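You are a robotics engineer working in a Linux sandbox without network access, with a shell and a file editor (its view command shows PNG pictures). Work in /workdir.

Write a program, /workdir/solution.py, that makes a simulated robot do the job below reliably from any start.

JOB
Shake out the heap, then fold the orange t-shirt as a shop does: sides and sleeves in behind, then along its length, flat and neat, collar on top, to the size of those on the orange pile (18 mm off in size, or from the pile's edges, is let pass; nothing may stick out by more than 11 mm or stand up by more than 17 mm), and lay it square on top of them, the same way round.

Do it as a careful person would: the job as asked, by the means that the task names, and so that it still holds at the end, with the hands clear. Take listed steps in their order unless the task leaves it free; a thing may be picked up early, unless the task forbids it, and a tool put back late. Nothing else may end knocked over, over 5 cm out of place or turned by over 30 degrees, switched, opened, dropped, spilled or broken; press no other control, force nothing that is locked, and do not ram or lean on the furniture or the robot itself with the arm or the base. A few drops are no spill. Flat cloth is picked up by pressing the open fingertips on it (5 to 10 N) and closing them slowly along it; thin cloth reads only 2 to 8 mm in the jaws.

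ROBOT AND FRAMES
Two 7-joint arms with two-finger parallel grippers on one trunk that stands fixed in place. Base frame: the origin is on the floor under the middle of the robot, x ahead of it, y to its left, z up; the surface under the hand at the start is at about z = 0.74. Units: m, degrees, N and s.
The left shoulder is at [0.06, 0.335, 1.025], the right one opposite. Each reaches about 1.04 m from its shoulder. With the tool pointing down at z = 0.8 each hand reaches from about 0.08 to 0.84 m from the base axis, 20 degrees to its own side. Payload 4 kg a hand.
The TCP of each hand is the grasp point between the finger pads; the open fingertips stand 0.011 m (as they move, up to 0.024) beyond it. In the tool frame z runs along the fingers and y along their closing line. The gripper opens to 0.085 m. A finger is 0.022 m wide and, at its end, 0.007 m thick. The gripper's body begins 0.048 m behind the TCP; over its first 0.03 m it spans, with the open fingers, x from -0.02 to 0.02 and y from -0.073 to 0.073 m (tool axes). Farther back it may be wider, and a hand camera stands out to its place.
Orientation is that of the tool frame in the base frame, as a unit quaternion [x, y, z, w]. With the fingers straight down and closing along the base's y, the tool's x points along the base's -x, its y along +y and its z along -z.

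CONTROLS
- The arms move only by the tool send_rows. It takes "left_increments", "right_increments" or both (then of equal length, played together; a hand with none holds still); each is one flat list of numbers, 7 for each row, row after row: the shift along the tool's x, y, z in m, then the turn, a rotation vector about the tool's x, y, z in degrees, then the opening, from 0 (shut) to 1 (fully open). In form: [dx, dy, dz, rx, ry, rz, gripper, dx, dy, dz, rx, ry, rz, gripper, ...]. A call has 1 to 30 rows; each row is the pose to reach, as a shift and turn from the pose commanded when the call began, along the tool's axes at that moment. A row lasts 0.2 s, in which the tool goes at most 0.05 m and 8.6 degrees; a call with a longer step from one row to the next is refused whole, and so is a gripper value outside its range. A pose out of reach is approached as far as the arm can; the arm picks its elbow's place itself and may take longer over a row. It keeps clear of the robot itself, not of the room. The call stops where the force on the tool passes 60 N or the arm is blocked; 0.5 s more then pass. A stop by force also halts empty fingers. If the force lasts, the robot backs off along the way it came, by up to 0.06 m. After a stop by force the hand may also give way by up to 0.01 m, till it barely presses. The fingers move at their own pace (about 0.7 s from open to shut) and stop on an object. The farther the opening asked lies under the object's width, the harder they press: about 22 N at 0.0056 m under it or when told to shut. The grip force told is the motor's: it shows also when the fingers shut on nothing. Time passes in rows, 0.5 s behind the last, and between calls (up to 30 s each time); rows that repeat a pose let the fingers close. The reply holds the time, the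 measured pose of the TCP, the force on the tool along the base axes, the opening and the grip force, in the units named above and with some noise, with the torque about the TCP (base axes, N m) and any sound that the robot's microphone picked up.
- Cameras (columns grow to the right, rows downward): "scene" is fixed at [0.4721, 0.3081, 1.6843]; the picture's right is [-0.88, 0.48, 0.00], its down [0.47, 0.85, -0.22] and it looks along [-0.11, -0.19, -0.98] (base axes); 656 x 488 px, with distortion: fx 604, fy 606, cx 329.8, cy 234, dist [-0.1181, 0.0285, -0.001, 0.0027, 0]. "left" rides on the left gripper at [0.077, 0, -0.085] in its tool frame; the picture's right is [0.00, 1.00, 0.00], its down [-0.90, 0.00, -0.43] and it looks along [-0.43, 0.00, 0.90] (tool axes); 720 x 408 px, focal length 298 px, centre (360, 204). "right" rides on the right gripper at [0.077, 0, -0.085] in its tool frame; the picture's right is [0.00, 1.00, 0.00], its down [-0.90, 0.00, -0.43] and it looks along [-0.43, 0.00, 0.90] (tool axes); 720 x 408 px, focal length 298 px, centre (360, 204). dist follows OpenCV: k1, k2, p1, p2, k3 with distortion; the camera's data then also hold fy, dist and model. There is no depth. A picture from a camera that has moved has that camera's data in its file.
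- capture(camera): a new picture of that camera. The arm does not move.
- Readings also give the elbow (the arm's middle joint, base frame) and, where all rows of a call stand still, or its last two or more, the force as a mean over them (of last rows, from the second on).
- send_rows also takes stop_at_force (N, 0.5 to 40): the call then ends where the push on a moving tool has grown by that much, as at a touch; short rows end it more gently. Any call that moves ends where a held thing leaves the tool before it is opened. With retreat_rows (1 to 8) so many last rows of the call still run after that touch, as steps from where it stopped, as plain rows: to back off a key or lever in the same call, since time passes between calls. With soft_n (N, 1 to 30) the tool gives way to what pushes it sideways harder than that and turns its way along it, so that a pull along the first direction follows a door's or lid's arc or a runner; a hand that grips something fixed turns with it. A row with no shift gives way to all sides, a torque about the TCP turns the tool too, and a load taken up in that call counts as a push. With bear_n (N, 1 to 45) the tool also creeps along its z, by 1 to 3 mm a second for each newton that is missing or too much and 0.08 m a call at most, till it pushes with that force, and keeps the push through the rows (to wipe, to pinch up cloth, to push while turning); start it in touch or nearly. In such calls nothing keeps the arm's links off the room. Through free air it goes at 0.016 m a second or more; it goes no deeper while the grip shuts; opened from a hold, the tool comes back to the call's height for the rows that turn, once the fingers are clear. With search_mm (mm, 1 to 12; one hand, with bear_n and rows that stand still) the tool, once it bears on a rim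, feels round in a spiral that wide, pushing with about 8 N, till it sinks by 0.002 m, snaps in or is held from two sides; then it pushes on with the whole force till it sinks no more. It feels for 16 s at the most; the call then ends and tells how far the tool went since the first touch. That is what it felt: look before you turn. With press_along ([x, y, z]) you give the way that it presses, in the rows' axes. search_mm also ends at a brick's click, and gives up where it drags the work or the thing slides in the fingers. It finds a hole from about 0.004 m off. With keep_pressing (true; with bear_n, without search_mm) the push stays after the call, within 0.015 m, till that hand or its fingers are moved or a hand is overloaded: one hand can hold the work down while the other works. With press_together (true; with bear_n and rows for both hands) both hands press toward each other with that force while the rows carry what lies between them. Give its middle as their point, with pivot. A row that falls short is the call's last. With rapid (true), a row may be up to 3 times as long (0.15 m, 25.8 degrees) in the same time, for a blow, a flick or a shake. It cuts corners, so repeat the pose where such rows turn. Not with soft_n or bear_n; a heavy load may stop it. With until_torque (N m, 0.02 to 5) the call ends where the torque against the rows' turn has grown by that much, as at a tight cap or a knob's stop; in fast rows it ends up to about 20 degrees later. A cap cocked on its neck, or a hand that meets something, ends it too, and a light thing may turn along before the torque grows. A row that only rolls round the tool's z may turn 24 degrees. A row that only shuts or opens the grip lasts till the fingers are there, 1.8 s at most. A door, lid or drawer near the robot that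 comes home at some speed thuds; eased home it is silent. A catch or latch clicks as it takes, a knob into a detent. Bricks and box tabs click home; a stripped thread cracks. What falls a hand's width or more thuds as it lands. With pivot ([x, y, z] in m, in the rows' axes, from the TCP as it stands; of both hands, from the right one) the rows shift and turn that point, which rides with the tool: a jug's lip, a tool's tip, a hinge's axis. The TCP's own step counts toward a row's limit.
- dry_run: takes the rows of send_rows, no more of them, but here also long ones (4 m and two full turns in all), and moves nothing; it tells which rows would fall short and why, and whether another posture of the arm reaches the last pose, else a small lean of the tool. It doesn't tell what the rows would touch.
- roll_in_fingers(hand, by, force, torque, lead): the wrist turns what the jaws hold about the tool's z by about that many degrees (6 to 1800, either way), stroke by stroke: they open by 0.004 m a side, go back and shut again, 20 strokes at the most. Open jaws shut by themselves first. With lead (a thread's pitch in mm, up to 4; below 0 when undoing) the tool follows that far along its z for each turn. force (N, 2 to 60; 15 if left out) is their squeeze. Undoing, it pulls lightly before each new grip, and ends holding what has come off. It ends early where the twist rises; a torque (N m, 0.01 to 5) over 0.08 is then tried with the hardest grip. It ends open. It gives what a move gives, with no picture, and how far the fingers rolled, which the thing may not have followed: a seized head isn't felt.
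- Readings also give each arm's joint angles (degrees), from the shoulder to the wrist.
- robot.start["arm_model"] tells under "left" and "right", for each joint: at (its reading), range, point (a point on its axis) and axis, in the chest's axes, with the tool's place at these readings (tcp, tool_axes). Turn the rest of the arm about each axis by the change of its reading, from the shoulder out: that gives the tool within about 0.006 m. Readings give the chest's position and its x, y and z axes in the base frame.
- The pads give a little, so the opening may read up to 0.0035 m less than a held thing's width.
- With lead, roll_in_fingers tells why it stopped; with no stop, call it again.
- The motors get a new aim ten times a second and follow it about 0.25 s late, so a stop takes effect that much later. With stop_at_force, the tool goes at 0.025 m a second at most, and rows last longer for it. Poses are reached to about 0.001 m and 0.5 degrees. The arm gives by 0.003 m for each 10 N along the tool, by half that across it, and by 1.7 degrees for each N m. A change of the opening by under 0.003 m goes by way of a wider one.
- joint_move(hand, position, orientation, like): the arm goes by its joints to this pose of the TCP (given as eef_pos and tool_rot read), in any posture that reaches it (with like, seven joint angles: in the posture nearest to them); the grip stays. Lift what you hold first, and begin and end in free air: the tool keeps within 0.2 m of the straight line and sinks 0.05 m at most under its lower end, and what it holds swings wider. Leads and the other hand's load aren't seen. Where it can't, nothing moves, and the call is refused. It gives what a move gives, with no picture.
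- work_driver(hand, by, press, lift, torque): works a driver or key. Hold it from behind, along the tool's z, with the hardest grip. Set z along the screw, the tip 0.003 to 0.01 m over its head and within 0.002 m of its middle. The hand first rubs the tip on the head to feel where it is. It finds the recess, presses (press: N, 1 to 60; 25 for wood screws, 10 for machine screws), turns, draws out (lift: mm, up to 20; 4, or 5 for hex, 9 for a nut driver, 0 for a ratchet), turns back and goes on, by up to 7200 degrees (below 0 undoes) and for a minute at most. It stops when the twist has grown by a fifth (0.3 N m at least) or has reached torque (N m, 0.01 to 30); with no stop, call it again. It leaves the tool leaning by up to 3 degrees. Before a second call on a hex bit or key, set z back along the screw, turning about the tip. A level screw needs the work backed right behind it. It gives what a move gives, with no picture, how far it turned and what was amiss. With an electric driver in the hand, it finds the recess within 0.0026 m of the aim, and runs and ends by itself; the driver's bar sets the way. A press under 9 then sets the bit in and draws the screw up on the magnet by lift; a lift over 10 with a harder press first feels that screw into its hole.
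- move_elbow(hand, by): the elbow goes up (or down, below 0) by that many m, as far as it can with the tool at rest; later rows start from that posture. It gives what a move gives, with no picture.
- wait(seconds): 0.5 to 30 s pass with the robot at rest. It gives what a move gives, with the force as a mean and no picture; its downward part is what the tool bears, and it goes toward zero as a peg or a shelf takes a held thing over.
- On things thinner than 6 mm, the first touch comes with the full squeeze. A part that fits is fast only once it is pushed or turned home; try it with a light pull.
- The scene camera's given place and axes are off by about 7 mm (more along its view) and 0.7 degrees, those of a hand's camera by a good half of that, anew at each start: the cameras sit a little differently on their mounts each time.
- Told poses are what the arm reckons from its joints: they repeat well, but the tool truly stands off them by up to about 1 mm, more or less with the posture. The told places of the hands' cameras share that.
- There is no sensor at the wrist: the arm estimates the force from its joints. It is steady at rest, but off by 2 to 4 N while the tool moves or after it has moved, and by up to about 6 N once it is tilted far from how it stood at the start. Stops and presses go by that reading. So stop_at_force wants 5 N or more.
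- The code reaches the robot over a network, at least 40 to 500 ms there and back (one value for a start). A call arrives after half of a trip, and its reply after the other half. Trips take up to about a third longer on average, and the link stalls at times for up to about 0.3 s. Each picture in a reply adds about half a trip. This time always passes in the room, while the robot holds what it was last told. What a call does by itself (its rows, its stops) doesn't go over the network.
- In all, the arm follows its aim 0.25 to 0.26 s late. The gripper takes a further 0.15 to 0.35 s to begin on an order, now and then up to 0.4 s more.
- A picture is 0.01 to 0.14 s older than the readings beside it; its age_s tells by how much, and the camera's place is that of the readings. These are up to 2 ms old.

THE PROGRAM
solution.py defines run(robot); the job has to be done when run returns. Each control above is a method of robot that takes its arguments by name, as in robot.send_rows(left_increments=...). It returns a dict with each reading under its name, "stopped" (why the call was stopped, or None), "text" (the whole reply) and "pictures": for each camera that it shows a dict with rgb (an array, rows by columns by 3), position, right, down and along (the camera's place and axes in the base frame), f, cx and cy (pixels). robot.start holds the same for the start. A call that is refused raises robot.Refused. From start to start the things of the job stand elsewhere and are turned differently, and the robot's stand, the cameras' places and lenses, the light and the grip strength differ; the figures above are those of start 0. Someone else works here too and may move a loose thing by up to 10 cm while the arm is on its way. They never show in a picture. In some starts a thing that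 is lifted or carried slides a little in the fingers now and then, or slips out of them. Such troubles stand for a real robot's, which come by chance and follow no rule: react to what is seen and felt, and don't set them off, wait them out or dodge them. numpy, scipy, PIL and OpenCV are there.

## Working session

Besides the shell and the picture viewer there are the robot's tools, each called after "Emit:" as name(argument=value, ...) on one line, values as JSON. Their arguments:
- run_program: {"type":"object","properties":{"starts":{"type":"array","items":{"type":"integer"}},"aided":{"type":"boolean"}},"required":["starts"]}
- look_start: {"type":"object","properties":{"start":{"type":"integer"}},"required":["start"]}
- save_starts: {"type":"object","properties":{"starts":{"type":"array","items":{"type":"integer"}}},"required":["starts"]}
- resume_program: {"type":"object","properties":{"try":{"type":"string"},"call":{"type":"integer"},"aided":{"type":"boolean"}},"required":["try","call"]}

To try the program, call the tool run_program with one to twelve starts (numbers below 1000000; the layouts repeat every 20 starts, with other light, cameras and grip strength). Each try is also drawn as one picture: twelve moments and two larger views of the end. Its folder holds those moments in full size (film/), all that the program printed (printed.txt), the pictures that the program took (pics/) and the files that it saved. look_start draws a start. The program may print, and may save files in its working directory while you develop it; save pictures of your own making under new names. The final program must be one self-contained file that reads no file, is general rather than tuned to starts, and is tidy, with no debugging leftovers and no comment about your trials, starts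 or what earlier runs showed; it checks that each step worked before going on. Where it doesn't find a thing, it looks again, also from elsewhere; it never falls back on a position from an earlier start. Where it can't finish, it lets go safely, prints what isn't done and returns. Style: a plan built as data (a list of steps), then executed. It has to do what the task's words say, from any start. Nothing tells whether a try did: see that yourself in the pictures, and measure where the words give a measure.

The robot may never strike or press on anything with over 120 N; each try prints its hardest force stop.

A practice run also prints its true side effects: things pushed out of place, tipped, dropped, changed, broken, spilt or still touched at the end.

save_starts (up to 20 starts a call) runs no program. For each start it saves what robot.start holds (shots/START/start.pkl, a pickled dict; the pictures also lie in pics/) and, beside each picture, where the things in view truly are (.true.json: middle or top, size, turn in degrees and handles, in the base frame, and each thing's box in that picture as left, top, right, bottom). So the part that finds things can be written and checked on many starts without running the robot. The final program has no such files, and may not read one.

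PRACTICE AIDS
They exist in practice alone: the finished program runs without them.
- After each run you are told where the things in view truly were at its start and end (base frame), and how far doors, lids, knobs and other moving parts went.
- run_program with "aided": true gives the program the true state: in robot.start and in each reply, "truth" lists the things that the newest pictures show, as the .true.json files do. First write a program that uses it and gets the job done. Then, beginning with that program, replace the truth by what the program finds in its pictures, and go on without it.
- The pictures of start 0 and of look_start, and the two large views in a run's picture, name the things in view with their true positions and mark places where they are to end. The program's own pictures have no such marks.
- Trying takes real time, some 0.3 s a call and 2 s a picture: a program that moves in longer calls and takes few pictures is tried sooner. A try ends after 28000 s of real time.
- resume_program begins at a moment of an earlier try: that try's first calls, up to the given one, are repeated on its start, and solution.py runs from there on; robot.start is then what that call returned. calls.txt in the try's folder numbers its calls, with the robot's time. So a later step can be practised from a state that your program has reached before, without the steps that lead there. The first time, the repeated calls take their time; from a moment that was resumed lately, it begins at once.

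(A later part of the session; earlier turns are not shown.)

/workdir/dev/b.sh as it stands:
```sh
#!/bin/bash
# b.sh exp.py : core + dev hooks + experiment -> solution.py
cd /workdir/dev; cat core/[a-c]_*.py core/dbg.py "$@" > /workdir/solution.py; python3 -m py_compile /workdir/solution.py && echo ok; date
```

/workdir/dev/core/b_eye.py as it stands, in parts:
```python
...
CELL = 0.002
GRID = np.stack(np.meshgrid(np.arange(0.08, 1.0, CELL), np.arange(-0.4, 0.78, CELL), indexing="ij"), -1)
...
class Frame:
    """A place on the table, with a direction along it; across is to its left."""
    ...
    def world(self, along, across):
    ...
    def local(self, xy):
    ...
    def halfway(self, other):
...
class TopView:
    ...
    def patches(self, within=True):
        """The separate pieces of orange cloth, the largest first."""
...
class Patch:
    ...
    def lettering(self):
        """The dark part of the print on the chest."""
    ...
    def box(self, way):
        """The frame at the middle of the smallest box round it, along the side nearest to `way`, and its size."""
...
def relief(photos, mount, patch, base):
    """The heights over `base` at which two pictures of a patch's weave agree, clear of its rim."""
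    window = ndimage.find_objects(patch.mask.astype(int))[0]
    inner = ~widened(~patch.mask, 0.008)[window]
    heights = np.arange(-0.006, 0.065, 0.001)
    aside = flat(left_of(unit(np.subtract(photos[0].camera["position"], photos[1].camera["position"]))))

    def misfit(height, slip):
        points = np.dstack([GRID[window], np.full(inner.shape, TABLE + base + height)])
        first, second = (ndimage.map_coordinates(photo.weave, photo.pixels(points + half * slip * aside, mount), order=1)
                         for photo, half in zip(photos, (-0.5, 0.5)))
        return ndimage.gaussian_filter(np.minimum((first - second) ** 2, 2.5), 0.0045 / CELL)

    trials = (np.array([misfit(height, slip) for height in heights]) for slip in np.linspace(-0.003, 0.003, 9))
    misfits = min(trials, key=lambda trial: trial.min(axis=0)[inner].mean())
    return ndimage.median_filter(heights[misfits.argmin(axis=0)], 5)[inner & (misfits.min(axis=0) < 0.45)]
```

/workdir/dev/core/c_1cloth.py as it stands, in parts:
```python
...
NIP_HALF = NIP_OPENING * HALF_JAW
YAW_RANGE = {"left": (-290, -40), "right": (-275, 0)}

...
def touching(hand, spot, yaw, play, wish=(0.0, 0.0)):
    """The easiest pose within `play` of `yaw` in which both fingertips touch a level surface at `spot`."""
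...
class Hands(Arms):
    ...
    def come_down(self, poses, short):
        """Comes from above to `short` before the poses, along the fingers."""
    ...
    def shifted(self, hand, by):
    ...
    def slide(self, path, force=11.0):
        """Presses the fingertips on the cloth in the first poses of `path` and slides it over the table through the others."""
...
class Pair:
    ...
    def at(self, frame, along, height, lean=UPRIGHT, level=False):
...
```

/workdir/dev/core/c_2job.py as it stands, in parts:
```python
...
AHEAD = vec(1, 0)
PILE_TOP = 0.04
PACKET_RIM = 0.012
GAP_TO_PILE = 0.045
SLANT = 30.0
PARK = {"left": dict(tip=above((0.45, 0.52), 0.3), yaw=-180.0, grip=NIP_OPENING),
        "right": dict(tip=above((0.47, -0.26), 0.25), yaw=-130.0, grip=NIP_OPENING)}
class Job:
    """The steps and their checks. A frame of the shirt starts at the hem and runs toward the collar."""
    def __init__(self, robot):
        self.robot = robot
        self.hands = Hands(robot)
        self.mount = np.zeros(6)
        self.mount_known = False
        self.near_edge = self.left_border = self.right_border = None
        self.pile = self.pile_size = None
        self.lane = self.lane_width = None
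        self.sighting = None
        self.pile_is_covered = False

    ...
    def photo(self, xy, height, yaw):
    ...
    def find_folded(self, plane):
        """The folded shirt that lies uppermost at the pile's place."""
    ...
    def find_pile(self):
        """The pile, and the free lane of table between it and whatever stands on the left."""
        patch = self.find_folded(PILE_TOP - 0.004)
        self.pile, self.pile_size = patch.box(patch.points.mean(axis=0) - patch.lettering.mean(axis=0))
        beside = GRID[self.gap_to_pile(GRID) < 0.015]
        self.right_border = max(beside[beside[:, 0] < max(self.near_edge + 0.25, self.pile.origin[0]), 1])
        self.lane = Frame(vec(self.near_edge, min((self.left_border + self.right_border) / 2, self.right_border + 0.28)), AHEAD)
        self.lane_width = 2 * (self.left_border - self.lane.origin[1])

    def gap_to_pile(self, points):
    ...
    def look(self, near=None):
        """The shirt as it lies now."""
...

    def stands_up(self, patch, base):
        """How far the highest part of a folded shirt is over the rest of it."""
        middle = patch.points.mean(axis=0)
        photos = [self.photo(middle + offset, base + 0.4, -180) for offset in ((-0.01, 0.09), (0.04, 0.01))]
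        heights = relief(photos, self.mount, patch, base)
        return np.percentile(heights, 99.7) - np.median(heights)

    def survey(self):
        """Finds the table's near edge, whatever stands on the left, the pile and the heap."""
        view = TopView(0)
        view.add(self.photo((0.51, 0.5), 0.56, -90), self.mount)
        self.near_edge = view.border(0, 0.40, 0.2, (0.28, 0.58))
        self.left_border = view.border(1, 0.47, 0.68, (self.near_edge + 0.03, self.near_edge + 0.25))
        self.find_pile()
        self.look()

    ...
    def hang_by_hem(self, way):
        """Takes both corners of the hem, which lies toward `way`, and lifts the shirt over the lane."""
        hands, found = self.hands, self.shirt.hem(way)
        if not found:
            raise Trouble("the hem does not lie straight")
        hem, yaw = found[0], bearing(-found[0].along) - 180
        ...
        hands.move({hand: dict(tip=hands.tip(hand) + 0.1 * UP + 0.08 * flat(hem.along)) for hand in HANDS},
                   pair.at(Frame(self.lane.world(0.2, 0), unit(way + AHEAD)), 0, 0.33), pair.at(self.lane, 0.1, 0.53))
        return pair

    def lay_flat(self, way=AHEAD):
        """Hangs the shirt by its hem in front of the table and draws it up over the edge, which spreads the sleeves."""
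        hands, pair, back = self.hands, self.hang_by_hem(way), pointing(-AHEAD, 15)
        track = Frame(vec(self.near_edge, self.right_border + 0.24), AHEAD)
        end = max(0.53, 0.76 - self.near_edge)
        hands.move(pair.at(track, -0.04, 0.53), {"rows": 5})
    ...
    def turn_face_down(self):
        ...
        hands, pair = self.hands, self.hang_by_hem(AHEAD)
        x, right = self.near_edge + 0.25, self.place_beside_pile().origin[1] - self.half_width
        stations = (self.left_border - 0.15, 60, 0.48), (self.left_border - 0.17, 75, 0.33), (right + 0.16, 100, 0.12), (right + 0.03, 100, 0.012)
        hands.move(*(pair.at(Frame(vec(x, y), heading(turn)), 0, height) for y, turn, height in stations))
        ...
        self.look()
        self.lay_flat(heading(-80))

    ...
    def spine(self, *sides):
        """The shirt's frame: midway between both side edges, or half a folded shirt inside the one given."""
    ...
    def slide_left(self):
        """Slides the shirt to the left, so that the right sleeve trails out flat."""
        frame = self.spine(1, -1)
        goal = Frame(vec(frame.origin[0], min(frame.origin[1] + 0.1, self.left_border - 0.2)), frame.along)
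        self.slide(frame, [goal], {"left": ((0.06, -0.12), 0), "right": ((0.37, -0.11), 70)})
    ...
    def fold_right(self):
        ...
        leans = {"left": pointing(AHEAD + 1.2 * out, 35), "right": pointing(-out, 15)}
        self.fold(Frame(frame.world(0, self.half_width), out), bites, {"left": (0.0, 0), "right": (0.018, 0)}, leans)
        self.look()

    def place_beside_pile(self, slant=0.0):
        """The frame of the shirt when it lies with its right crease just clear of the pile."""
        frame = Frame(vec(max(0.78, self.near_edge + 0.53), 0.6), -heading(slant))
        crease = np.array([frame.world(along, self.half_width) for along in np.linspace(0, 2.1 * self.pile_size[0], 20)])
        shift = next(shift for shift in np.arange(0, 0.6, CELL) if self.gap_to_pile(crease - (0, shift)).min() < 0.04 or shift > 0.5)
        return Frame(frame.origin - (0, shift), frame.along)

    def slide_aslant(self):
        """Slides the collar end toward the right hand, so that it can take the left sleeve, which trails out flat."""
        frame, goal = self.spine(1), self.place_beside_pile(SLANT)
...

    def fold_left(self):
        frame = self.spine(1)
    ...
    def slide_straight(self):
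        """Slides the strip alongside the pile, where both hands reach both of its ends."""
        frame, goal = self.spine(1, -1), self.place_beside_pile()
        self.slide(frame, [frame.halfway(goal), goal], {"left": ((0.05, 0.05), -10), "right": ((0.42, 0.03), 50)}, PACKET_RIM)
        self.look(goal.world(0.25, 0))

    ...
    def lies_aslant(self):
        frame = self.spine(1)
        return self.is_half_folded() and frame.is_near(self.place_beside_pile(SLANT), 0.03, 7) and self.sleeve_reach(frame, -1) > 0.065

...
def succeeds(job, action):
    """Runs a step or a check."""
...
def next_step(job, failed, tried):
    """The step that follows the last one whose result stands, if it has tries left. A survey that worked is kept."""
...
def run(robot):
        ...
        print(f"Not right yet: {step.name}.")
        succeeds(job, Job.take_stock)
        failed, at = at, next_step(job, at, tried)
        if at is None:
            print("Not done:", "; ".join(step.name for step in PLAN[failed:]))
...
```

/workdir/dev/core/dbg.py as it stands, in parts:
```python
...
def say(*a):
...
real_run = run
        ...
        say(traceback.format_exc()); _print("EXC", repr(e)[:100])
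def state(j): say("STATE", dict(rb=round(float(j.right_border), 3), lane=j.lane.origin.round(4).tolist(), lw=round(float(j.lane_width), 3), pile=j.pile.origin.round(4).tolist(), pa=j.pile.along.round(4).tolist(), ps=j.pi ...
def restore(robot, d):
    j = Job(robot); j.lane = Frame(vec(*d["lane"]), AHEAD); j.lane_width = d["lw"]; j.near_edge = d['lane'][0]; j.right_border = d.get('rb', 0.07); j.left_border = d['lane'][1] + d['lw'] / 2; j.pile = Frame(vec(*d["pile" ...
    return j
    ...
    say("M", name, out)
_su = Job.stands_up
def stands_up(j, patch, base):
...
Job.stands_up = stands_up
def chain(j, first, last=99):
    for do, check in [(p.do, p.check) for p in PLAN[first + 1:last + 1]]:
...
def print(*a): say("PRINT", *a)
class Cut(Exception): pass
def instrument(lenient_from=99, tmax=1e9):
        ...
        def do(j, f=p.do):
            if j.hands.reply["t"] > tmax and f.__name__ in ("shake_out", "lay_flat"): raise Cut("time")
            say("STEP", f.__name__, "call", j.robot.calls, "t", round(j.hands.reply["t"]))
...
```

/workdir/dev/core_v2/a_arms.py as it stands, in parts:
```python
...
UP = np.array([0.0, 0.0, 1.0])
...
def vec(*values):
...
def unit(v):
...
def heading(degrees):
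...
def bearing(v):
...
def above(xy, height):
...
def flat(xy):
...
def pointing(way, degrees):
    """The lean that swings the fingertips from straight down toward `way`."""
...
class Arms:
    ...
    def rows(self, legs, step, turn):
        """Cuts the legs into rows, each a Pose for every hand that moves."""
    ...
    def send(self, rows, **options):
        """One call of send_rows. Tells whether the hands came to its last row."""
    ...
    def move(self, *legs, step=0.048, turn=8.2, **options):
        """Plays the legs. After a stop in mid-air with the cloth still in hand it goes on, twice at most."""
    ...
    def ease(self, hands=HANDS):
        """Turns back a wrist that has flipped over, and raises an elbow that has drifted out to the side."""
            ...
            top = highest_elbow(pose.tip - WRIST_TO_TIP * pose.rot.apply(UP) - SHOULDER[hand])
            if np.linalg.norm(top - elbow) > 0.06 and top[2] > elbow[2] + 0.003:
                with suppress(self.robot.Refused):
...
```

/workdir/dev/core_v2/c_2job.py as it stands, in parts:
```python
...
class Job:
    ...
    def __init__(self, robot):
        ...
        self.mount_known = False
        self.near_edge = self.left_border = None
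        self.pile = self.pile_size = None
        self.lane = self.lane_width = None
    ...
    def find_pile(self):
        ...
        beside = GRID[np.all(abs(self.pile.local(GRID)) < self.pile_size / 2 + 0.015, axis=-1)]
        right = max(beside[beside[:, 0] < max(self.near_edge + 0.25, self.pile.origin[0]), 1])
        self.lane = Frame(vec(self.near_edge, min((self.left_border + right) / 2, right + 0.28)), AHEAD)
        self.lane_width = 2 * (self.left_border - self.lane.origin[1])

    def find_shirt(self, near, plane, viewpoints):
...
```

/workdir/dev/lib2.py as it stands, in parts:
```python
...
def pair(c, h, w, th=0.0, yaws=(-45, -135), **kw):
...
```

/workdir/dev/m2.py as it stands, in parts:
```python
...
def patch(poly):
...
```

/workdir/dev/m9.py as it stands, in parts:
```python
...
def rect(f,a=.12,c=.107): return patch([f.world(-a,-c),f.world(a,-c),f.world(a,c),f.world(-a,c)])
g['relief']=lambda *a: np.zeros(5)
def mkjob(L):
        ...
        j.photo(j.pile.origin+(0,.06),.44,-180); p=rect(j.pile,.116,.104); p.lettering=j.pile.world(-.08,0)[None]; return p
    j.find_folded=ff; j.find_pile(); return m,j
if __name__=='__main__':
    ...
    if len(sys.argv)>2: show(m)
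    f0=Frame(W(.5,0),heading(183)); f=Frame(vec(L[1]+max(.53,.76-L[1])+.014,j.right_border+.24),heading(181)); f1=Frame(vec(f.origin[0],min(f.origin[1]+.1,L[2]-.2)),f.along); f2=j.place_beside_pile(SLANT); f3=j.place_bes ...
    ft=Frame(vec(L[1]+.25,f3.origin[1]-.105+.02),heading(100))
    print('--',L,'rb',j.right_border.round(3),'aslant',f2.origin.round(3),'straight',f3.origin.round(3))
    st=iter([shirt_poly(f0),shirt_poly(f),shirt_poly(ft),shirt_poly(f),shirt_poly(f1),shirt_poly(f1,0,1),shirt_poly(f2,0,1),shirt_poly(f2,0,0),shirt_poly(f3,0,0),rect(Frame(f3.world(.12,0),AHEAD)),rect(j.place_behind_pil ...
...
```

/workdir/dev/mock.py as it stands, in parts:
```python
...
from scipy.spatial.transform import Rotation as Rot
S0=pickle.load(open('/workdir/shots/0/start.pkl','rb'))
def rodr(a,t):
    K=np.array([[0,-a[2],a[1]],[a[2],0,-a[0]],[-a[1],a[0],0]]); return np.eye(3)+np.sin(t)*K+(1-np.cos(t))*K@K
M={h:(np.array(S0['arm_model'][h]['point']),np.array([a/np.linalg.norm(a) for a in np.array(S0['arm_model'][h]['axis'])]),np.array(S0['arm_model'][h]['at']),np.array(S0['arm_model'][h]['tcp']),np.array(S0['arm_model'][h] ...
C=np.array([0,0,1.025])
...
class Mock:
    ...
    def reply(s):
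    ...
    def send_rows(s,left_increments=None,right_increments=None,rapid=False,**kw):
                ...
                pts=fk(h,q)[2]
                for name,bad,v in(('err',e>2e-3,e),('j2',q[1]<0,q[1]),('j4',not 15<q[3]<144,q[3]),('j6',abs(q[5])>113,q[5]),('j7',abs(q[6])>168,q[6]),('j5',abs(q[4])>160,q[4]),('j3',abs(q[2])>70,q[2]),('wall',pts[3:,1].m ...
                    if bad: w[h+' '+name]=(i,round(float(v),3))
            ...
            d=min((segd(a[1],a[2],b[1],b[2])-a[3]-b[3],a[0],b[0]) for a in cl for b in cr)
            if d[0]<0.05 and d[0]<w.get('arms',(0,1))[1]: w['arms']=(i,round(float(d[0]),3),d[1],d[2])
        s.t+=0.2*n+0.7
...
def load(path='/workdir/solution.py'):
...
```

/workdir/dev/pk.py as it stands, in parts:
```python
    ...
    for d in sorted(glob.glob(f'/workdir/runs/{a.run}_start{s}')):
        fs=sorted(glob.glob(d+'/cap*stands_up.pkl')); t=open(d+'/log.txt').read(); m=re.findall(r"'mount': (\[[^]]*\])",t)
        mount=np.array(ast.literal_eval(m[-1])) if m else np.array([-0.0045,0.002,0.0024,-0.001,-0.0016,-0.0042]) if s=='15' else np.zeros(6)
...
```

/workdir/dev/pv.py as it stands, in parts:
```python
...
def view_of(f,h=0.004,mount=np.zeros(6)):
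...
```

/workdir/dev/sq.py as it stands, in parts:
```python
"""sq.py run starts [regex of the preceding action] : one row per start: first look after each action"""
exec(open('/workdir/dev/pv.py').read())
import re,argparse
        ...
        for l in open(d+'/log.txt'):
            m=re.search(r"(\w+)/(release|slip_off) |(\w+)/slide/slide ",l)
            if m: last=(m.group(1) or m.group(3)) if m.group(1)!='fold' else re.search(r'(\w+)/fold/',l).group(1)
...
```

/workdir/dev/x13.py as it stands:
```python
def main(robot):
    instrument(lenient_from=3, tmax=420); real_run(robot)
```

```bash
cd /workdir/dev; cat > ed.py <<'E'
def sub(path, old, new, n=1):
    t=open(path).read(); assert t.count(old)>=1, (path, old[:60]); open(path,'w').write(t.replace(old,new) if n==0 else t.replace(old,new,n))
def cut(path, start, end, new):
    t=open(path).read(); i=t.index(start); k=t.index(end,i); open(path,'w').write(t[:i]+new+t[k:])
A='/workdir/dev/core/a_arms.py'; B='/workdir/dev/core/b_eye.py'; C='/workdir/dev/core/c_1cloth.py'; J='/workdir/dev/core/c_2job.py'; D='/workdir/dev/core/dbg.py'
E
python3 - <<'E'
from ed import *
import pickle
s=pickle.load(open('/workdir/shots/0/start.pkl','rb')); print(s['arm_model']['left']['range'])
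sub(J,"SLANT = 30.0","SLANT = 40.0")
cut(J,"    def place_beside_pile(self, slant=0.0):","    def slide_aslant",'''    def place_beside_pile(self, slant=0.0):
        """The frame of the shirt when it lies with its right crease just clear of the pile; aslant, it lies farther out."""
        frame = Frame(vec(max(0.78 + 0.09 * slant / SLANT, self.near_edge + 0.53), 0.6), -heading(slant))
        crease = np.array([frame.world(along, self.half_width) for along in np.linspace(0, 2 * self.pile_size[0], 20)])
        shifts = np.arange(0, 0.45 - 0.25 * slant / SLANT, CELL)
        shift = next((shift for shift in shifts if self.gap_to_pile(crease - (0, shift)).min() < 0.04), shifts[-1])
        return Frame(frame.origin - (0, shift), frame.along)

''')
sub(J,'''        self.slide(frame, [frame.halfway(goal), goal], {"left": ((0.05, 0.05), -10), "right": ((0.42, 0.03), 50)}, PACKET_RIM)''',
'''        goals = [self.place_beside_pile(slant) for slant in np.linspace(bearing(-frame.along), 0, 4)[1:]]
        self.slide(frame, goals, {"left": ((0.05, 0.05), -20), "right": ((0.42, 0.03), 40)}, PACKET_RIM)''')
sub(J,"frame, goal = self.spine(1, -1), self.place_beside_pile()\n","frame = self.spine(1, -1)\n")
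sub(J,"        self.look(goal.world(0.25, 0))","        self.look(goals[-1].world(0.25, 0))")
sub(J,"x, right = self.near_edge + 0.25, self.place_beside_pile().origin[1] - self.half_width","x, right = max(0.45, self.near_edge + 0.2), self.place_beside_pile().origin[1] - self.half_width")
sub(J,"(right + 0.16, 100, 0.12), (right + 0.03, 100, 0.012)","(right + 0.16, 90, 0.12), (right + 0.03, 90, 0.012)")
sub(J,"heading(-80)","heading(-90)")
sub(J,"Frame(self.lane.world(0.2, 0), unit(way + AHEAD)), 0, 0.33), pair.at(self.lane, 0.1, 0.53))","Frame(self.track.world(0.24, 0), unit(way + AHEAD)), 0, 0.33), pair.at(self.track, 0.12, 0.53))")
sub(J,"""        hands, pair, back = self.hands, self.hang_by_hem(way), pointing(-AHEAD, 15)
        track = Frame(vec(self.near_edge, self.right_border + 0.24), AHEAD)
""","""        hands, track, pair, back = self.hands, self.track, self.hang_by_hem(way), pointing(-AHEAD, 15)
""")
sub(J,"        self.near_edge = self.left_border = self.right_border = None\n","        self.near_edge = self.left_border = None\n")
sub(J,"        self.lane = self.lane_width = None\n","        self.lane = self.lane_width = self.track = None\n")
sub(J,"""        self.right_border = max(beside[beside[:, 0] < max(self.near_edge + 0.25, self.pile.origin[0]), 1])
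        self.lane = Frame(vec(self.near_edge, min((self.left_border + self.right_border) / 2, self.right_border + 0.28)), AHEAD)
""","""        right = max(beside[beside[:, 0] < max(self.near_edge + 0.25, self.pile.origin[0]), 1])
        self.lane = Frame(vec(self.near_edge, min((self.left_border + right) / 2, right + 0.28)), AHEAD)
        self.track = Frame(vec(self.near_edge, right + 0.235), AHEAD)
""")
sub(D,"j.right_border = d.get('rb', 0.07);","j.track = Frame(vec(d['lane'][0], d.get('tr', 0.3)), AHEAD);")
sub(D,"rb=round(float(j.right_border), 3)","tr=round(float(j.track.origin[1]), 3)")
sub(C,'"right": (-275, 0)}','"right": (-280, 0)}')
sub('m9.py',"j.right_border+.24","j.track.origin[1]"); sub('m9.py',"'rb',j.right_border.round(3)","'tr',j.track.origin[1].round(3)"); sub('m9.py',"vec(L[1]+.25,f3.origin[1]-.105+.02),heading(100)","vec(max(.45,L[1]+.2),f3.origin[1]-.105+.02),heading(90)")
sub('mock.py',"if d[0]<0.05 and","if d[0]<0.042 and")
E
sh b.sh x13.py; python3 m9.py
```

```text
[[-175.0, 175.0], [-126.0, 126.0], [-175.0, 175.0], [2.0, 145.0], [-175.0, 175.0], [-117.0, 117.0], [-175.0, 175.0]]
ok
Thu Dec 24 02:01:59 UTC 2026
call 1 photo/find_pile {'left j2': (-0.8,)}
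-- (1, 0.205, 0.635, (0.37, -0.07, 3)) tr 0.289 aslant [0.87  0.402] straight [0.78 0.19]
call 76 slip_off/lay_on_pile {'arms': (0.042, 'wrist', 'cam')}
call 77 photo/is_on_pile {'left j5': (-160.808,)}
245.7999999999999
-- (14, 0.305, 0.585, (0.543, -0.087, 6)) tr 0.269 aslant [0.87  0.448] straight [0.835 0.18 ]
call 7 lay_flat {'left j2': (-19.668,)}
call 10 photo/look/lay_flat {'right wall': (-0.397,)}
call 33 come_down/nip/fold {'arms': (0.04, 'fore', 'fore')}
242.79999999999993
call 1 photo/find_pile {'left j2': (-19.903,), 'left j3': (-118.012,)}
-- (5, 0.205, 0.635, (0.414, -0.054, 27)) tr 0.335 aslant [0.87  0.402] straight [0.78  0.252]
call 10 photo/look/lay_flat {'right wall': (-0.391,)}
call 22 lay_flat/turn_face_down {'arms': (-0.016, 'upper', 'wrist')}
call 23 lay_flat/turn_face_down {'arms': (-0.053, 'upper', 'wrist')}
251.39999999999986
-- (3, 0.205, 0.635, (0.393, -0.039, -9)) tr 0.335 aslant [0.87  0.402] straight [0.78  0.228]
call 6 hang_by_hem/lay_flat {'left j2': (-7.188,)}
call 8 lay_flat {'arms': (0.022, 'upper', 'wrist')}
call 10 photo/look/lay_flat {'right wall': (-0.39,)}
call 15 turn_face_down {'left j7': (-169.003,)}
call 33 come_down/nip/fold {'arms': (0.034, 'upper', 'fore')}
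call 39 come_down/slide/slide {'arms': (0.033, 'upper', 'fore')}
244.3999999999998
call 1 photo/find_pile {'left j2': (-0.105,)}
-- (2, 0.205, 0.635, (0.54, -0.03, 20)) tr 0.333 aslant [0.87  0.524] straight [0.78  0.264]
call 10 photo/look/lay_flat {'right wall': (-0.389,)}
call 22 lay_flat/turn_face_down {'arms': (0.031, 'upper', 'wrist')}
call 23 lay_flat/turn_face_down {'arms': (-0.007, 'upper', 'wrist')}
call 33 come_down/nip/fold {'arms': (0.036, 'upper', 'fore')}
call 39 come_down/slide/slide {'arms': (0.034, 'upper', 'fore')}
246.19999999999982
call 1 photo/find_pile {'left j2': (-0.467,)}
-- (4, 0.205, 0.635, (0.5, -0.09, -9)) tr 0.283 aslant [0.87  0.426] straight [0.78 0.18]
242.69999999999987
-- (0, 0.255, 0.635, (0.448, -0.059, 22)) tr 0.327 aslant [0.87 0.42] straight [0.785 0.24 ]
call 6 hang_by_hem/lay_flat {'left j2': (-1.265,)}
call 10 photo/look/lay_flat {'right wall': (-0.389,)}
call 33 come_down/nip/fold {'arms': (0.033, 'upper', 'fore')}
call 45 come_down/nip/fold {'arms': (0.039, 'upper', 'fore')}
245.09999999999988
```

```bash
cd /workdir/dev; python3 - <<'E'
from ed import *
cut(J,"    def place_beside_pile(self, slant=0.0):","    def fold_left(self)",'''    def place_beside_pile(self, slant=0.0):
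        """The frame of the shirt when it lies with its right crease just clear of the pile; aslant, it lies farther out."""
        part = min(1.0, slant / 30)
        frame = Frame(vec(max(0.78 + 0.09 * part, self.near_edge + 0.53), 0.6), -heading(slant))
        crease = np.array([frame.world(along, self.half_width) for along in np.linspace(0, 2 * self.pile_size[0], 40)])
        shifts = np.arange(0, 0.45 - 0.25 * part, CELL)
        shift = next((shift for shift in shifts if self.gap_to_pile(crease - (0, shift)).min() < 0.04 - 0.012 * part), shifts[-1])
        return Frame(frame.origin - (0, shift), frame.along)

    def place_aslant(self):
        """As much aslant as there is room for on the left."""
        places = [self.place_beside_pile(slant) for slant in np.linspace(SLANT, SLANT - 9, 4)]
        return next((place for place in places if place.world(0, -0.21)[1] < self.left_border), places[-1])

    def slide_aslant(self):
        """Slides the collar end toward the right hand, so that it can take the left sleeve, which trails out flat."""
        frame, goal = self.spine(1), self.place_aslant()
        self.slide(frame, [frame.halfway(goal), goal], {"left": ((0.06, 0.06), 15), "right": ((0.39, 0.07), 80)})
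        self.look(goal.world(0.3, -0.05))

''')
sub(J,"self.place_beside_pile(SLANT), 0.03","self.place_aslant(), 0.03")
sub(J,"""bites, {"left": (0.0, 0), "right": (0.018, 0)}, leans)
        self.look()

    def slide_straight""","""bites, {"left": (0.0, 0), "right": (0.018, 0)}, leans)
        self.look(frame.world(0.3, 0))

    def slide_straight""")
sub(J,"pair.at(self.track, 0.12, 0.53))\n","pair.at(self.track, 0.16, 0.53))\n        hands.ease()\n")
sub('m9.py',"j.place_beside_pile(SLANT)","j.place_aslant()"); sub('m9.py',"'aslant',f2.origin.round(3)","'aslant',f2.origin.round(3),round(bearing(-f2.along))")
E
sh b.sh x13.py; python3 m9.py;  python3 m9.py 2 1 | sed -n 12,34p
```

```text
ok
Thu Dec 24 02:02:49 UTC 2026
call 1 photo/find_pile {'left j2': (-0.8,)}
-- (1, 0.205, 0.635, (0.37, -0.07, 3)) tr 0.289 aslant [0.87  0.402] 40 straight [0.78 0.19]
call 76 slip_off/lay_on_pile {'arms': (0.042, 'wrist', 'cam')}
242.79999999999987
-- (14, 0.305, 0.585, (0.543, -0.087, 6)) tr 0.269 aslant [0.87  0.402] 34 straight [0.835 0.178]
call 7 lay_flat {'left j2': (-19.671,)}
call 10 photo/look/lay_flat {'right wall': (-0.397,)}
call 33 come_down/nip/fold {'arms': (0.04, 'fore', 'fore')}
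call 45 come_down/nip/fold {'arms': (0.024, 'upper', 'fore')}
242.1999999999999
call 1 photo/find_pile {'left j2': (-19.903,), 'left j3': (-118.012,)}
-- (5, 0.205, 0.635, (0.414, -0.054, 27)) tr 0.335 aslant [0.87  0.402] 40 straight [0.78 0.25]
call 10 photo/look/lay_flat {'right wall': (-0.391,)}
call 22 lay_flat/turn_face_down {'arms': (-0.004, 'upper', 'wrist')}
call 23 lay_flat/turn_face_down {'arms': (-0.042, 'upper', 'wrist')}
call 33 come_down/nip/fold {'arms': (0.033, 'upper', 'fore')}
250.7999999999999
-- (3, 0.205, 0.635, (0.393, -0.039, -9)) tr 0.335 aslant [0.87  0.402] 40 straight [0.78  0.228]
call 6 hang_by_hem/lay_flat {'left j2': (-1.378,)}
call 8 lay_flat {'arms': (0.023, 'upper', 'wrist')}
call 10 photo/look/lay_flat {'right wall': (-0.39,)}
call 16 release/turn_face_down {'left j7': (-172.874,)}
call 33 come_down/nip/fold {'arms': (0.035, 'upper', 'fore')}
call 39 come_down/slide/slide {'arms': (0.032, 'upper', 'fore')}
243.79999999999978
call 1 photo/find_pile {'left j2': (-0.105,)}
-- (2, 0.205, 0.635, (0.54, -0.03, 20)) tr 0.333 aslant [0.87 0.44] 31 straight [0.78  0.266]
call 10 photo/look/lay_flat {'right wall': (-0.389,)}
call 23 lay_flat/turn_face_down {'arms': (0.005, 'upper', 'wrist')}
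call 33 come_down/nip/fold {'arms': (0.035, 'upper', 'fore')}
call 45 come_down/nip/fold {'arms': (0.015, 'upper', 'fore')}
243.29999999999987
call 1 photo/find_pile {'left j2': (-0.467,)}
-- (4, 0.205, 0.635, (0.5, -0.09, -9)) tr 0.283 aslant [0.87  0.414] 40 straight [0.78  0.182]
243.29999999999984
-- (0, 0.255, 0.635, (0.448, -0.059, 22)) tr 0.327 aslant [0.87  0.402] 40 straight [0.785 0.238]
call 7 lay_flat {'left j2': (-21.874,)}
call 10 photo/look/lay_flat {'right wall': (-0.389,)}
call 33 come_down/nip/fold {'arms': (0.034, 'upper', 'fore')}
246.99999999999986
9 [-201, -66, -193, 31, 10, 78, 14] [66, 73, 57, 55, -23, 30, -43]
elbow right [49, 65, 5, 53, 57, 37, -87]
call 10 photo/look/lay_flat {'right wall': (-0.391,)}
10 [-174, -19, -171, 57, 11, 102, -85] [-21, 22, -43, 92, 15, 72, 25]
elbow right [4, 17, -7, 93, 2, 70, 38]
11 [-157, -22, -175, 52, 12, 103, -107] [4, 17, -7, 93, 2, 70, 38]
12 [-204, -71, -196, 37, 6, 70, 15] [57, 73, 33, 55, 8, 19, -66]
13 [-203, -70, -196, 40, 6, 68, 14] [58, 75, 33, 50, 8, 23, -67]
14 [-222, 3, -189, 64, -2, 104, 31] [61, 22, 2, 39, -2, 89, -62]
15 [-161, -31, -192, 136, 25, 15, -145] [39, 69, -13, 40, 13, 64, 39]
16 [-171, -13, -207, 135, 11, 33, -135] [38, 65, -14, 34, 13, 70, 42]
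17 [-191, -19, -200, 57, 21, 104, -93] [4, 17, -8, 93, 2, 70, 38]
18 [-172, -23, -203, 53, 24, 105, -114] [4, 17, -8, 93, 2, 70, 38]
19 [-190, -69, -236, 66, 49, 76, 48] [80, 49, 17, 87, -8, 43, -154]
20 [-192, -67, -236, 72, 49, 74, 46] [78, 50, 17, 85, -8, 43, -152]
21 [-271, 7, -229, 65, -9, 105, 38] [58, 23, -2, 39, 1, 90, -60]
call 22 lay_flat/turn_face_down {'arms': (-0.004, 'upper', 'wrist')}
22 [-266, 28, -181, 82, -12, 107, 80] [76, 20, -5, 39, 2, 101, -80]
call 23 lay_flat/turn_face_down {'arms': (-0.042, 'upper', 'wrist')}
23 [-205, -72, -217, 42, 37, 68, 0] [55, 76, 25, 44, 21, 31, -67]
24 [-206, -68, -219, 32, 35, 80, 6] [53, 65, 23, 52, 22, 31, -62]
25 [-193, -20, -204, 58, 23, 104, -94] [-1, 17, -15, 93, 5, 70, 36]
26 [-174, -23, -207, 53, 25, 106, -115] [-1, 17, -15, 93, 5, 70, 36]
```

```bash
cd /workdir/dev; python3 - <<'E'
from ed import *
sub('m9.py',"j.find_folded=ff; j.find_pile()","j.find_folded=ff; j.photo((.51,.5),.56,-90); j.find_pile()")
sub('mock.py',"abs(q[6])>168","abs(q[6])>171")
E
python3 m9.py
```

```text
-- (1, 0.205, 0.635, (0.37, -0.07, 3)) tr 0.289 aslant [0.87  0.402] 40 straight [0.78 0.19]
call 7 hang_by_hem/lay_flat {'left j2': (-4.243,)}
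call 77 slip_off/lay_on_pile {'arms': (0.042, 'wrist', 'cam')}
242.99999999999986
-- (14, 0.305, 0.585, (0.543, -0.087, 6)) tr 0.269 aslant [0.87  0.402] 34 straight [0.835 0.178]
call 8 lay_flat {'left j2': (-19.655,)}
call 11 photo/look/lay_flat {'right wall': (-0.397,)}
call 34 come_down/nip/fold {'arms': (0.04, 'fore', 'fore')}
call 46 come_down/nip/fold {'arms': (0.024, 'upper', 'fore')}
243.8999999999999
call 1 photo {'left j2': (-0.161,), 'left j6': (114.27,)}
-- (5, 0.205, 0.635, (0.414, -0.054, 27)) tr 0.335 aslant [0.87  0.402] 40 straight [0.78 0.25]
call 11 photo/look/lay_flat {'right wall': (-0.391,)}
call 34 come_down/nip/fold {'arms': (0.035, 'upper', 'fore')}
call 40 come_down/slide/slide {'arms': (0.032, 'upper', 'fore')}
call 77 slip_off/lay_on_pile {'left j3': (70.463,)}
call 78 photo/is_on_pile {'left j7': (-175.983,)}
252.4999999999999
-- (3, 0.205, 0.635, (0.393, -0.039, -9)) tr 0.335 aslant [0.87  0.402] 40 straight [0.78  0.228]
call 7 hang_by_hem/lay_flat {'left j2': (-1.392,)}
call 9 lay_flat {'arms': (0.027, 'upper', 'wrist')}
call 11 photo/look/lay_flat {'right wall': (-0.39,)}
call 17 release/turn_face_down {'left j7': (-171.915,)}
call 34 come_down/nip/fold {'arms': (0.035, 'upper', 'wrist')}
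call 40 come_down/slide/slide {'arms': (0.032, 'upper', 'fore')}
245.4999999999998
-- (2, 0.205, 0.635, (0.54, -0.03, 20)) tr 0.333 aslant [0.87 0.44] 31 straight [0.78  0.266]
call 7 hang_by_hem/lay_flat {'left j2': (-1.767,)}
call 11 photo/look/lay_flat {'right wall': (-0.389,)}
call 23 lay_flat/turn_face_down {'arms': (0.039, 'upper', 'wrist')}
call 24 lay_flat/turn_face_down {'arms': (0.001, 'upper', 'wrist')}
call 34 come_down/nip/fold {'arms': (0.035, 'upper', 'fore')}
call 46 come_down/nip/fold {'arms': (0.015, 'upper', 'fore')}
244.99999999999986
-- (4, 0.205, 0.635, (0.5, -0.09, -9)) tr 0.283 aslant [0.87  0.414] 40 straight [0.78  0.182]
call 7 hang_by_hem/lay_flat {'left j2': (-4.739,)}
244.99999999999983
-- (0, 0.255, 0.635, (0.448, -0.059, 22)) tr 0.327 aslant [0.87  0.402] 40 straight [0.785 0.238]
call 8 lay_flat {'left j2': (-21.764,)}
call 11 photo/look/lay_flat {'right wall': (-0.389,)}
call 34 come_down/nip/fold {'arms': (0.033, 'upper', 'fore')}
248.69999999999985
```

```bash
cd /workdir/dev; python3 m9.py 4 1 | sed -n 8,36p; sed -i 's/np.linalg.norm(top - elbow) > 0.06 and top\[2\] > elbow\[2\] + 0.003/np.linalg.norm(top - elbow) > 0.04 and top[2] > elbow[2] + 0.002/' core/a_arms.py; sh b.sh x13.py; python3 m9.py 4
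```

```text
8 [-50, -27, 2, 82, 2, 104, 52] [98, 22, 43, 39, -22, 105, -71]
9 [-16, 69, -10, 41, 9, 65, 9] [65, 84, 58, 45, -24, 32, -50]
10 [-18, 66, -11, 31, 9, 78, 13] [66, 73, 56, 54, -23, 31, -42]
elbow right [48, 65, 5, 53, 55, 37, -84]
call 11 photo/look/lay_flat {'right wall': (-0.389,)}
11 [10, 19, 10, 57, 11, 103, -88] [-20, 22, -42, 92, 15, 72, 26]
elbow right [4, 17, -7, 93, 2, 70, 38]
12 [27, 22, 6, 52, 12, 104, -109] [4, 17, -7, 93, 2, 70, 38]
13 [-22, 71, -15, 36, 5, 70, 14] [56, 73, 31, 55, 8, 20, -65]
14 [-20, 70, -15, 39, 5, 68, 12] [57, 75, 31, 50, 7, 23, -65]
15 [-38, -2, -10, 64, -1, 104, 26] [60, 23, 3, 37, -2, 91, -62]
16 [21, 31, -11, 137, 24, 14, -146] [40, 69, -13, 40, 13, 62, 38]
17 [11, 13, -26, 135, 11, 33, -137] [39, 65, -13, 34, 13, 68, 41]
18 [-5, 20, -16, 56, 20, 105, -95] [4, 17, -7, 93, 2, 70, 38]
19 [14, 23, -19, 51, 22, 106, -116] [4, 17, -7, 93, 2, 70, 38]
20 [-8, 68, -52, 65, 46, 75, 50] [81, 51, 17, 83, -8, 45, -154]
21 [-9, 66, -52, 70, 46, 73, 48] [78, 51, 17, 82, -8, 45, -153]
22 [-78, -2, -48, 63, -2, 104, 29] [59, 24, -1, 37, 1, 92, -60]
call 23 lay_flat/turn_face_down {'arms': (0.039, 'upper', 'wrist')}
23 [-80, -28, -5, 82, -10, 105, 71] [76, 20, -5, 40, 2, 101, -79]
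call 24 lay_flat/turn_face_down {'arms': (0.001, 'upper', 'wrist')}
24 [-22, 72, -32, 40, 31, 68, 1] [54, 76, 24, 43, 20, 32, -65]
25 [-22, 68, -33, 30, 30, 80, 6] [53, 65, 22, 51, 21, 32, -60]
26 [-6, 20, -18, 56, 21, 105, -95] [-1, 17, -14, 93, 4, 70, 36]
27 [13, 24, -21, 51, 23, 106, -117] [-1, 17, -14, 93, 4, 70, 36]
28 [-29, 57, -31, 81, 41, 32, -17] [61, 70, -13, 44, 14, 38, -1]
29 [-29, 57, -31, 81, 41, 32, -17] [61, 70, -13, 44, 14, 38, -1]
30 [-40, 61, -37, 73, 40, 38, -4] [65, 75, -7, 46, 15, 9, -8]
31 [-41, 55, -41, 70, 36, 47, -1] [65, 69, -9, 46, 15, 16, -7]
ok
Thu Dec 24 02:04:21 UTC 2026
-- (2, 0.205, 0.635, (0.54, -0.03, 20)) tr 0.333 aslant [0.87 0.44] 31 straight [0.78  0.266]
call 7 hang_by_hem/lay_flat {'left j2': (-2.152,)}
call 11 photo/look/lay_flat {'right wall': (-0.388,)}
call 24 lay_flat/turn_face_down {'arms': (0.017, 'upper', 'wrist')}
call 46 come_down/nip/fold {'arms': (0.008, 'upper', 'fore')}
261.4999999999999
```

```bash
cd /workdir/dev; python3 - <<'E'
from ed import *
sub(J,"        succeeds(job, Job.take_stock)\n        failed, at = at, next_step(job, at, tried)\n        if at is None:","        any(succeeds(job, Job.take_stock) for _ in range(2))\n        failed, at = at, next_step(job, at, tried)\n        if at is None or job.hands.reply[\"t\"] > TIME_LIMIT:")
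sub(J,"SLANT = 40.0\n","SLANT = 40.0\nTIME_LIMIT = 2400\n")
sub(B,'''    """The heights over `base` at which two pictures of a patch's weave agree, clear of its rim."""''','''    """Points of a patch, clear of its rim, and the heights over `base` at which two pictures of its weave agree."""''')
sub(B,"    return ndimage.median_filter(heights[misfits.argmin(axis=0)], 5)[inner & (misfits.min(axis=0) < 0.45)]","    sure = inner & (misfits.min(axis=0) < 0.45)\n    return GRID[window][sure], ndimage.median_filter(heights[misfits.argmin(axis=0)], 5)[sure]")
cut(J,"    def stands_up(self","    def survey",'''    def heights(self, patch, base):
        middle = patch.points.mean(axis=0)
        photos = [self.photo(middle + offset, base + 0.4, -180) for offset in ((-0.01, 0.09), (0.04, 0.01))]
        return relief(photos, self.mount, patch, base)

    def stands_up(self, patch, base):
        """How far the highest part of a folded shirt is over the rest of it."""
        heights = self.heights(patch, base)[1]
        return np.percentile(heights, 99.7) - np.median(heights)

''')
cut(D,"_su = Job.stands_up","def chain",'''_su = Job.heights
def heights(j, patch, base):
    p, h = j.last_heights = _su(j, patch, base); f = patch.box(AHEAD)[0]
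    say("M heights", np.round(np.percentile(h, [10, 50, 90, 99, 99.7]) * 1000).astype(int).tolist(), "at", np.round(f.local(p[h >= np.percentile(h, 99.7)][0]) * 1000).astype(int).tolist()); return p, h
Job.heights = heights
''')
sub(D,'''if j.hands.reply["t"] > tmax and f.__name__ in ("shake_out", "lay_flat"): raise Cut("time")''','''j.robot.job = j
            if j.hands.reply["t"] > tmax and f.__name__ in ("shake_out", "lay_flat", "turn_face_down") or j.hands.reply["t"] > tmax + 330: raise Cut("time")''')
sub('pk.py',"'/cap*stands_up.pkl'","'/cap*heights.pkl'")
sub('m9.py',"g['relief']=lambda *a: np.zeros(5)","g['relief']=lambda *a: (np.zeros((5,2)),np.zeros(5))")
sub('sq.py',r'''m=re.search(r"(\w+)/(release|slip_off) |(\w+)/slide/slide ",l)''',r'''m=re.search(r"(\w+)/(release|slip_off) |(\w+)/slide/slide ",l)''')
E
cat > x14.py <<'E'
def pat(j, force):
    p, h = j.last_heights; spot = p[h >= np.percentile(h, 99.7)][0]; hands = j.hands
    hand = "right" if spot[1] < 0.1 else "left"
    hands.move(PARK)
    pose = replace(touching(hand, above(spot, PILE_TOP + h.max()), -130 if hand == "right" else -180, 30), grip=0.15)
    hands.come_down({hand: pose}, 0.005)
    hands.send(hands.rows([{"rows": 16, hand: {}}], 0.015, 8), bear_n=force)
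    hands.move({hand: hands.shifted(hand, 0.1 * UP)})
    j.heights(j.find_folded(PILE_TOP + PACKET_RIM), PILE_TOP)
def main(robot):
    instrument(lenient_from=4, tmax=400); real_run(robot)
    j = robot.job
    if j.pile_is_covered and j.hands.reply["t"] < 680:
        say("STEP pat call", robot.calls); pat(j, 15)
E
sh b.sh x14.py; python3 smoke.py 050_start2; python3 m9.py 0; python3 - <<'E'
exec(open('/workdir/dev/pv.py').read())
# print detector on the piles and flat shirts of run 050
for s in (0,1,2,3,4,5,6,7,8,9,13,14):
    f=sorted(glob.glob(f'/workdir/runs/050_start{s}/cap*find_folded*.pkl'))[0]; v=view_of(f,0.036)
    p=[p for p in v.patches(GRID[...,1]<.25) if abs(p.points.mean(0)[1]+.05)<.1][0]; fr,size=p.box(p.points.mean(0)-p.lettering.mean(0)); print(s,len(p.lettering),round(bearing(fr.along)),fr.local(p.lettering.mean(0)).round(3),end=' | ')
E
```

```text
ok
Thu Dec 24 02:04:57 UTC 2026
878, 0.156], 'ps': [0.2374, 0.2129], 'mount': [0.00064, -0.0021, 0.00766, -0
CHECK is_spread True 
STEP lay_flat call 58 t 111
M lay_flat {'o': [774, 349], 'b': -0.6, 'L': 480, 'let': 608, 1: [175, 172, 173, 250, 166, 260], -1: [167, 172, 173, 228, 165, 238], 'hem': [-1, 0, 3]}
CHECK is_flat True 
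STEP turn_face_down call 67 t 135
PRINT turn_face_down: the hem does not lie straight.
PRINT Not right yet: turn it face down.
CHECK is_face_down False (back)
CHECK is_flat False (back)
CHECK is_spread True (back)
STEP lay_flat call 94 t 182
M lay_flat {'o': [774, 334], 'b': 0.4, 'L': 482, 'let': 0, 1: [162, 169, 172, 201, 174, 225], -1: [168, 169, 174, 259, 159, 265], 'hem': [-3, 0, 1]}
CHECK is_flat True 
STEP turn_face_down call 106 t 210
M turn_face_down {'o': [774, 334], 'b': 0.4, 'L': 482, 'let': 0, 1: [162, 169, 172, 201, 174, 225], -1: [168, 169, 174, 259, 159, 265], 'hem': [-3, 0, 1]}
CHECK is_face_down True 
STEP slide_left call 106 t 210
M slide_left {'o': [776, 360], 'b': -0.5, 'L': 484, 'let': 0, 1: [140, 143, 142, 141, 140, 143], -1: [142, 141, 144, 217, 138, 233], 'hem': [-1, 0, -3]}
CHECK has_right_sleeve_out False 
STEP fold_right call 112 t 224
M fold_right {'o': [782, 195], 'b': -1.5, 'L': 483, 'let': 0, 1: [104, 107, 108, 108, 106, 109], -1: [184, 181, 182, 264, 175, 277], 'hem': [2, 0, -7]}
CHECK is_half_folded True 
STEP slide_aslant call 120 t 243
M slide_aslant {'o': [778, 197], 'b': -0.9, 'L': 479, 'let': 0, 1: [104, 107, 107, 106, 104, 109], -1: [156, 139, 93, 96, 96, 186], 'hem': [13, 0, -9]}
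CHECK lies_aslant False 
STEP fold_left call 128 t 260
M fold_left {'o': [792, 256], 'b': 10.9, 'L': 464, 'let': 0, 1: [105, 106, 95, 80, 55, 107], -1: [117, 102, 114, 131, 128, 142], 'hem': [-28, 4, -6]}
CHECK is_strip False 
STEP slide_straight call 136 t 278

-- (1, 0.205, 0.635, (0.37, -0.07, 3)) tr 0.289 aslant [0.87  0.402] 40 straight [0.78 0.19]
call 7 hang_by_hem/lay_flat {'left j2': (-4.243,)}
call 77 slip_off/lay_on_pile {'arms': (0.042, 'wrist', 'cam')}
call 78 photo/is_on_pile {'left j5': (-160.837,)}
254.99999999999986
0 769 10 [-0.065  0.009] | 1 664 9 [-0.064  0.016] | 2 621 9 [-0.065  0.02 ] | 3 726 -10 [-0.065  0.007] | 4 627 -8 [-0.063  0.018] | 5 747 0 [-0.066  0.01 ] | 6 641 1 [-0.064  0.016] | 7 669 3 [-0.063  0.007] | 8 749 -6 [-0.064  0.009] | 9 651 5 [-0.065  0.016] | 13 701 16 [-0.064  0.008] | 14 728 1 [-0.038  0.001] | 
```

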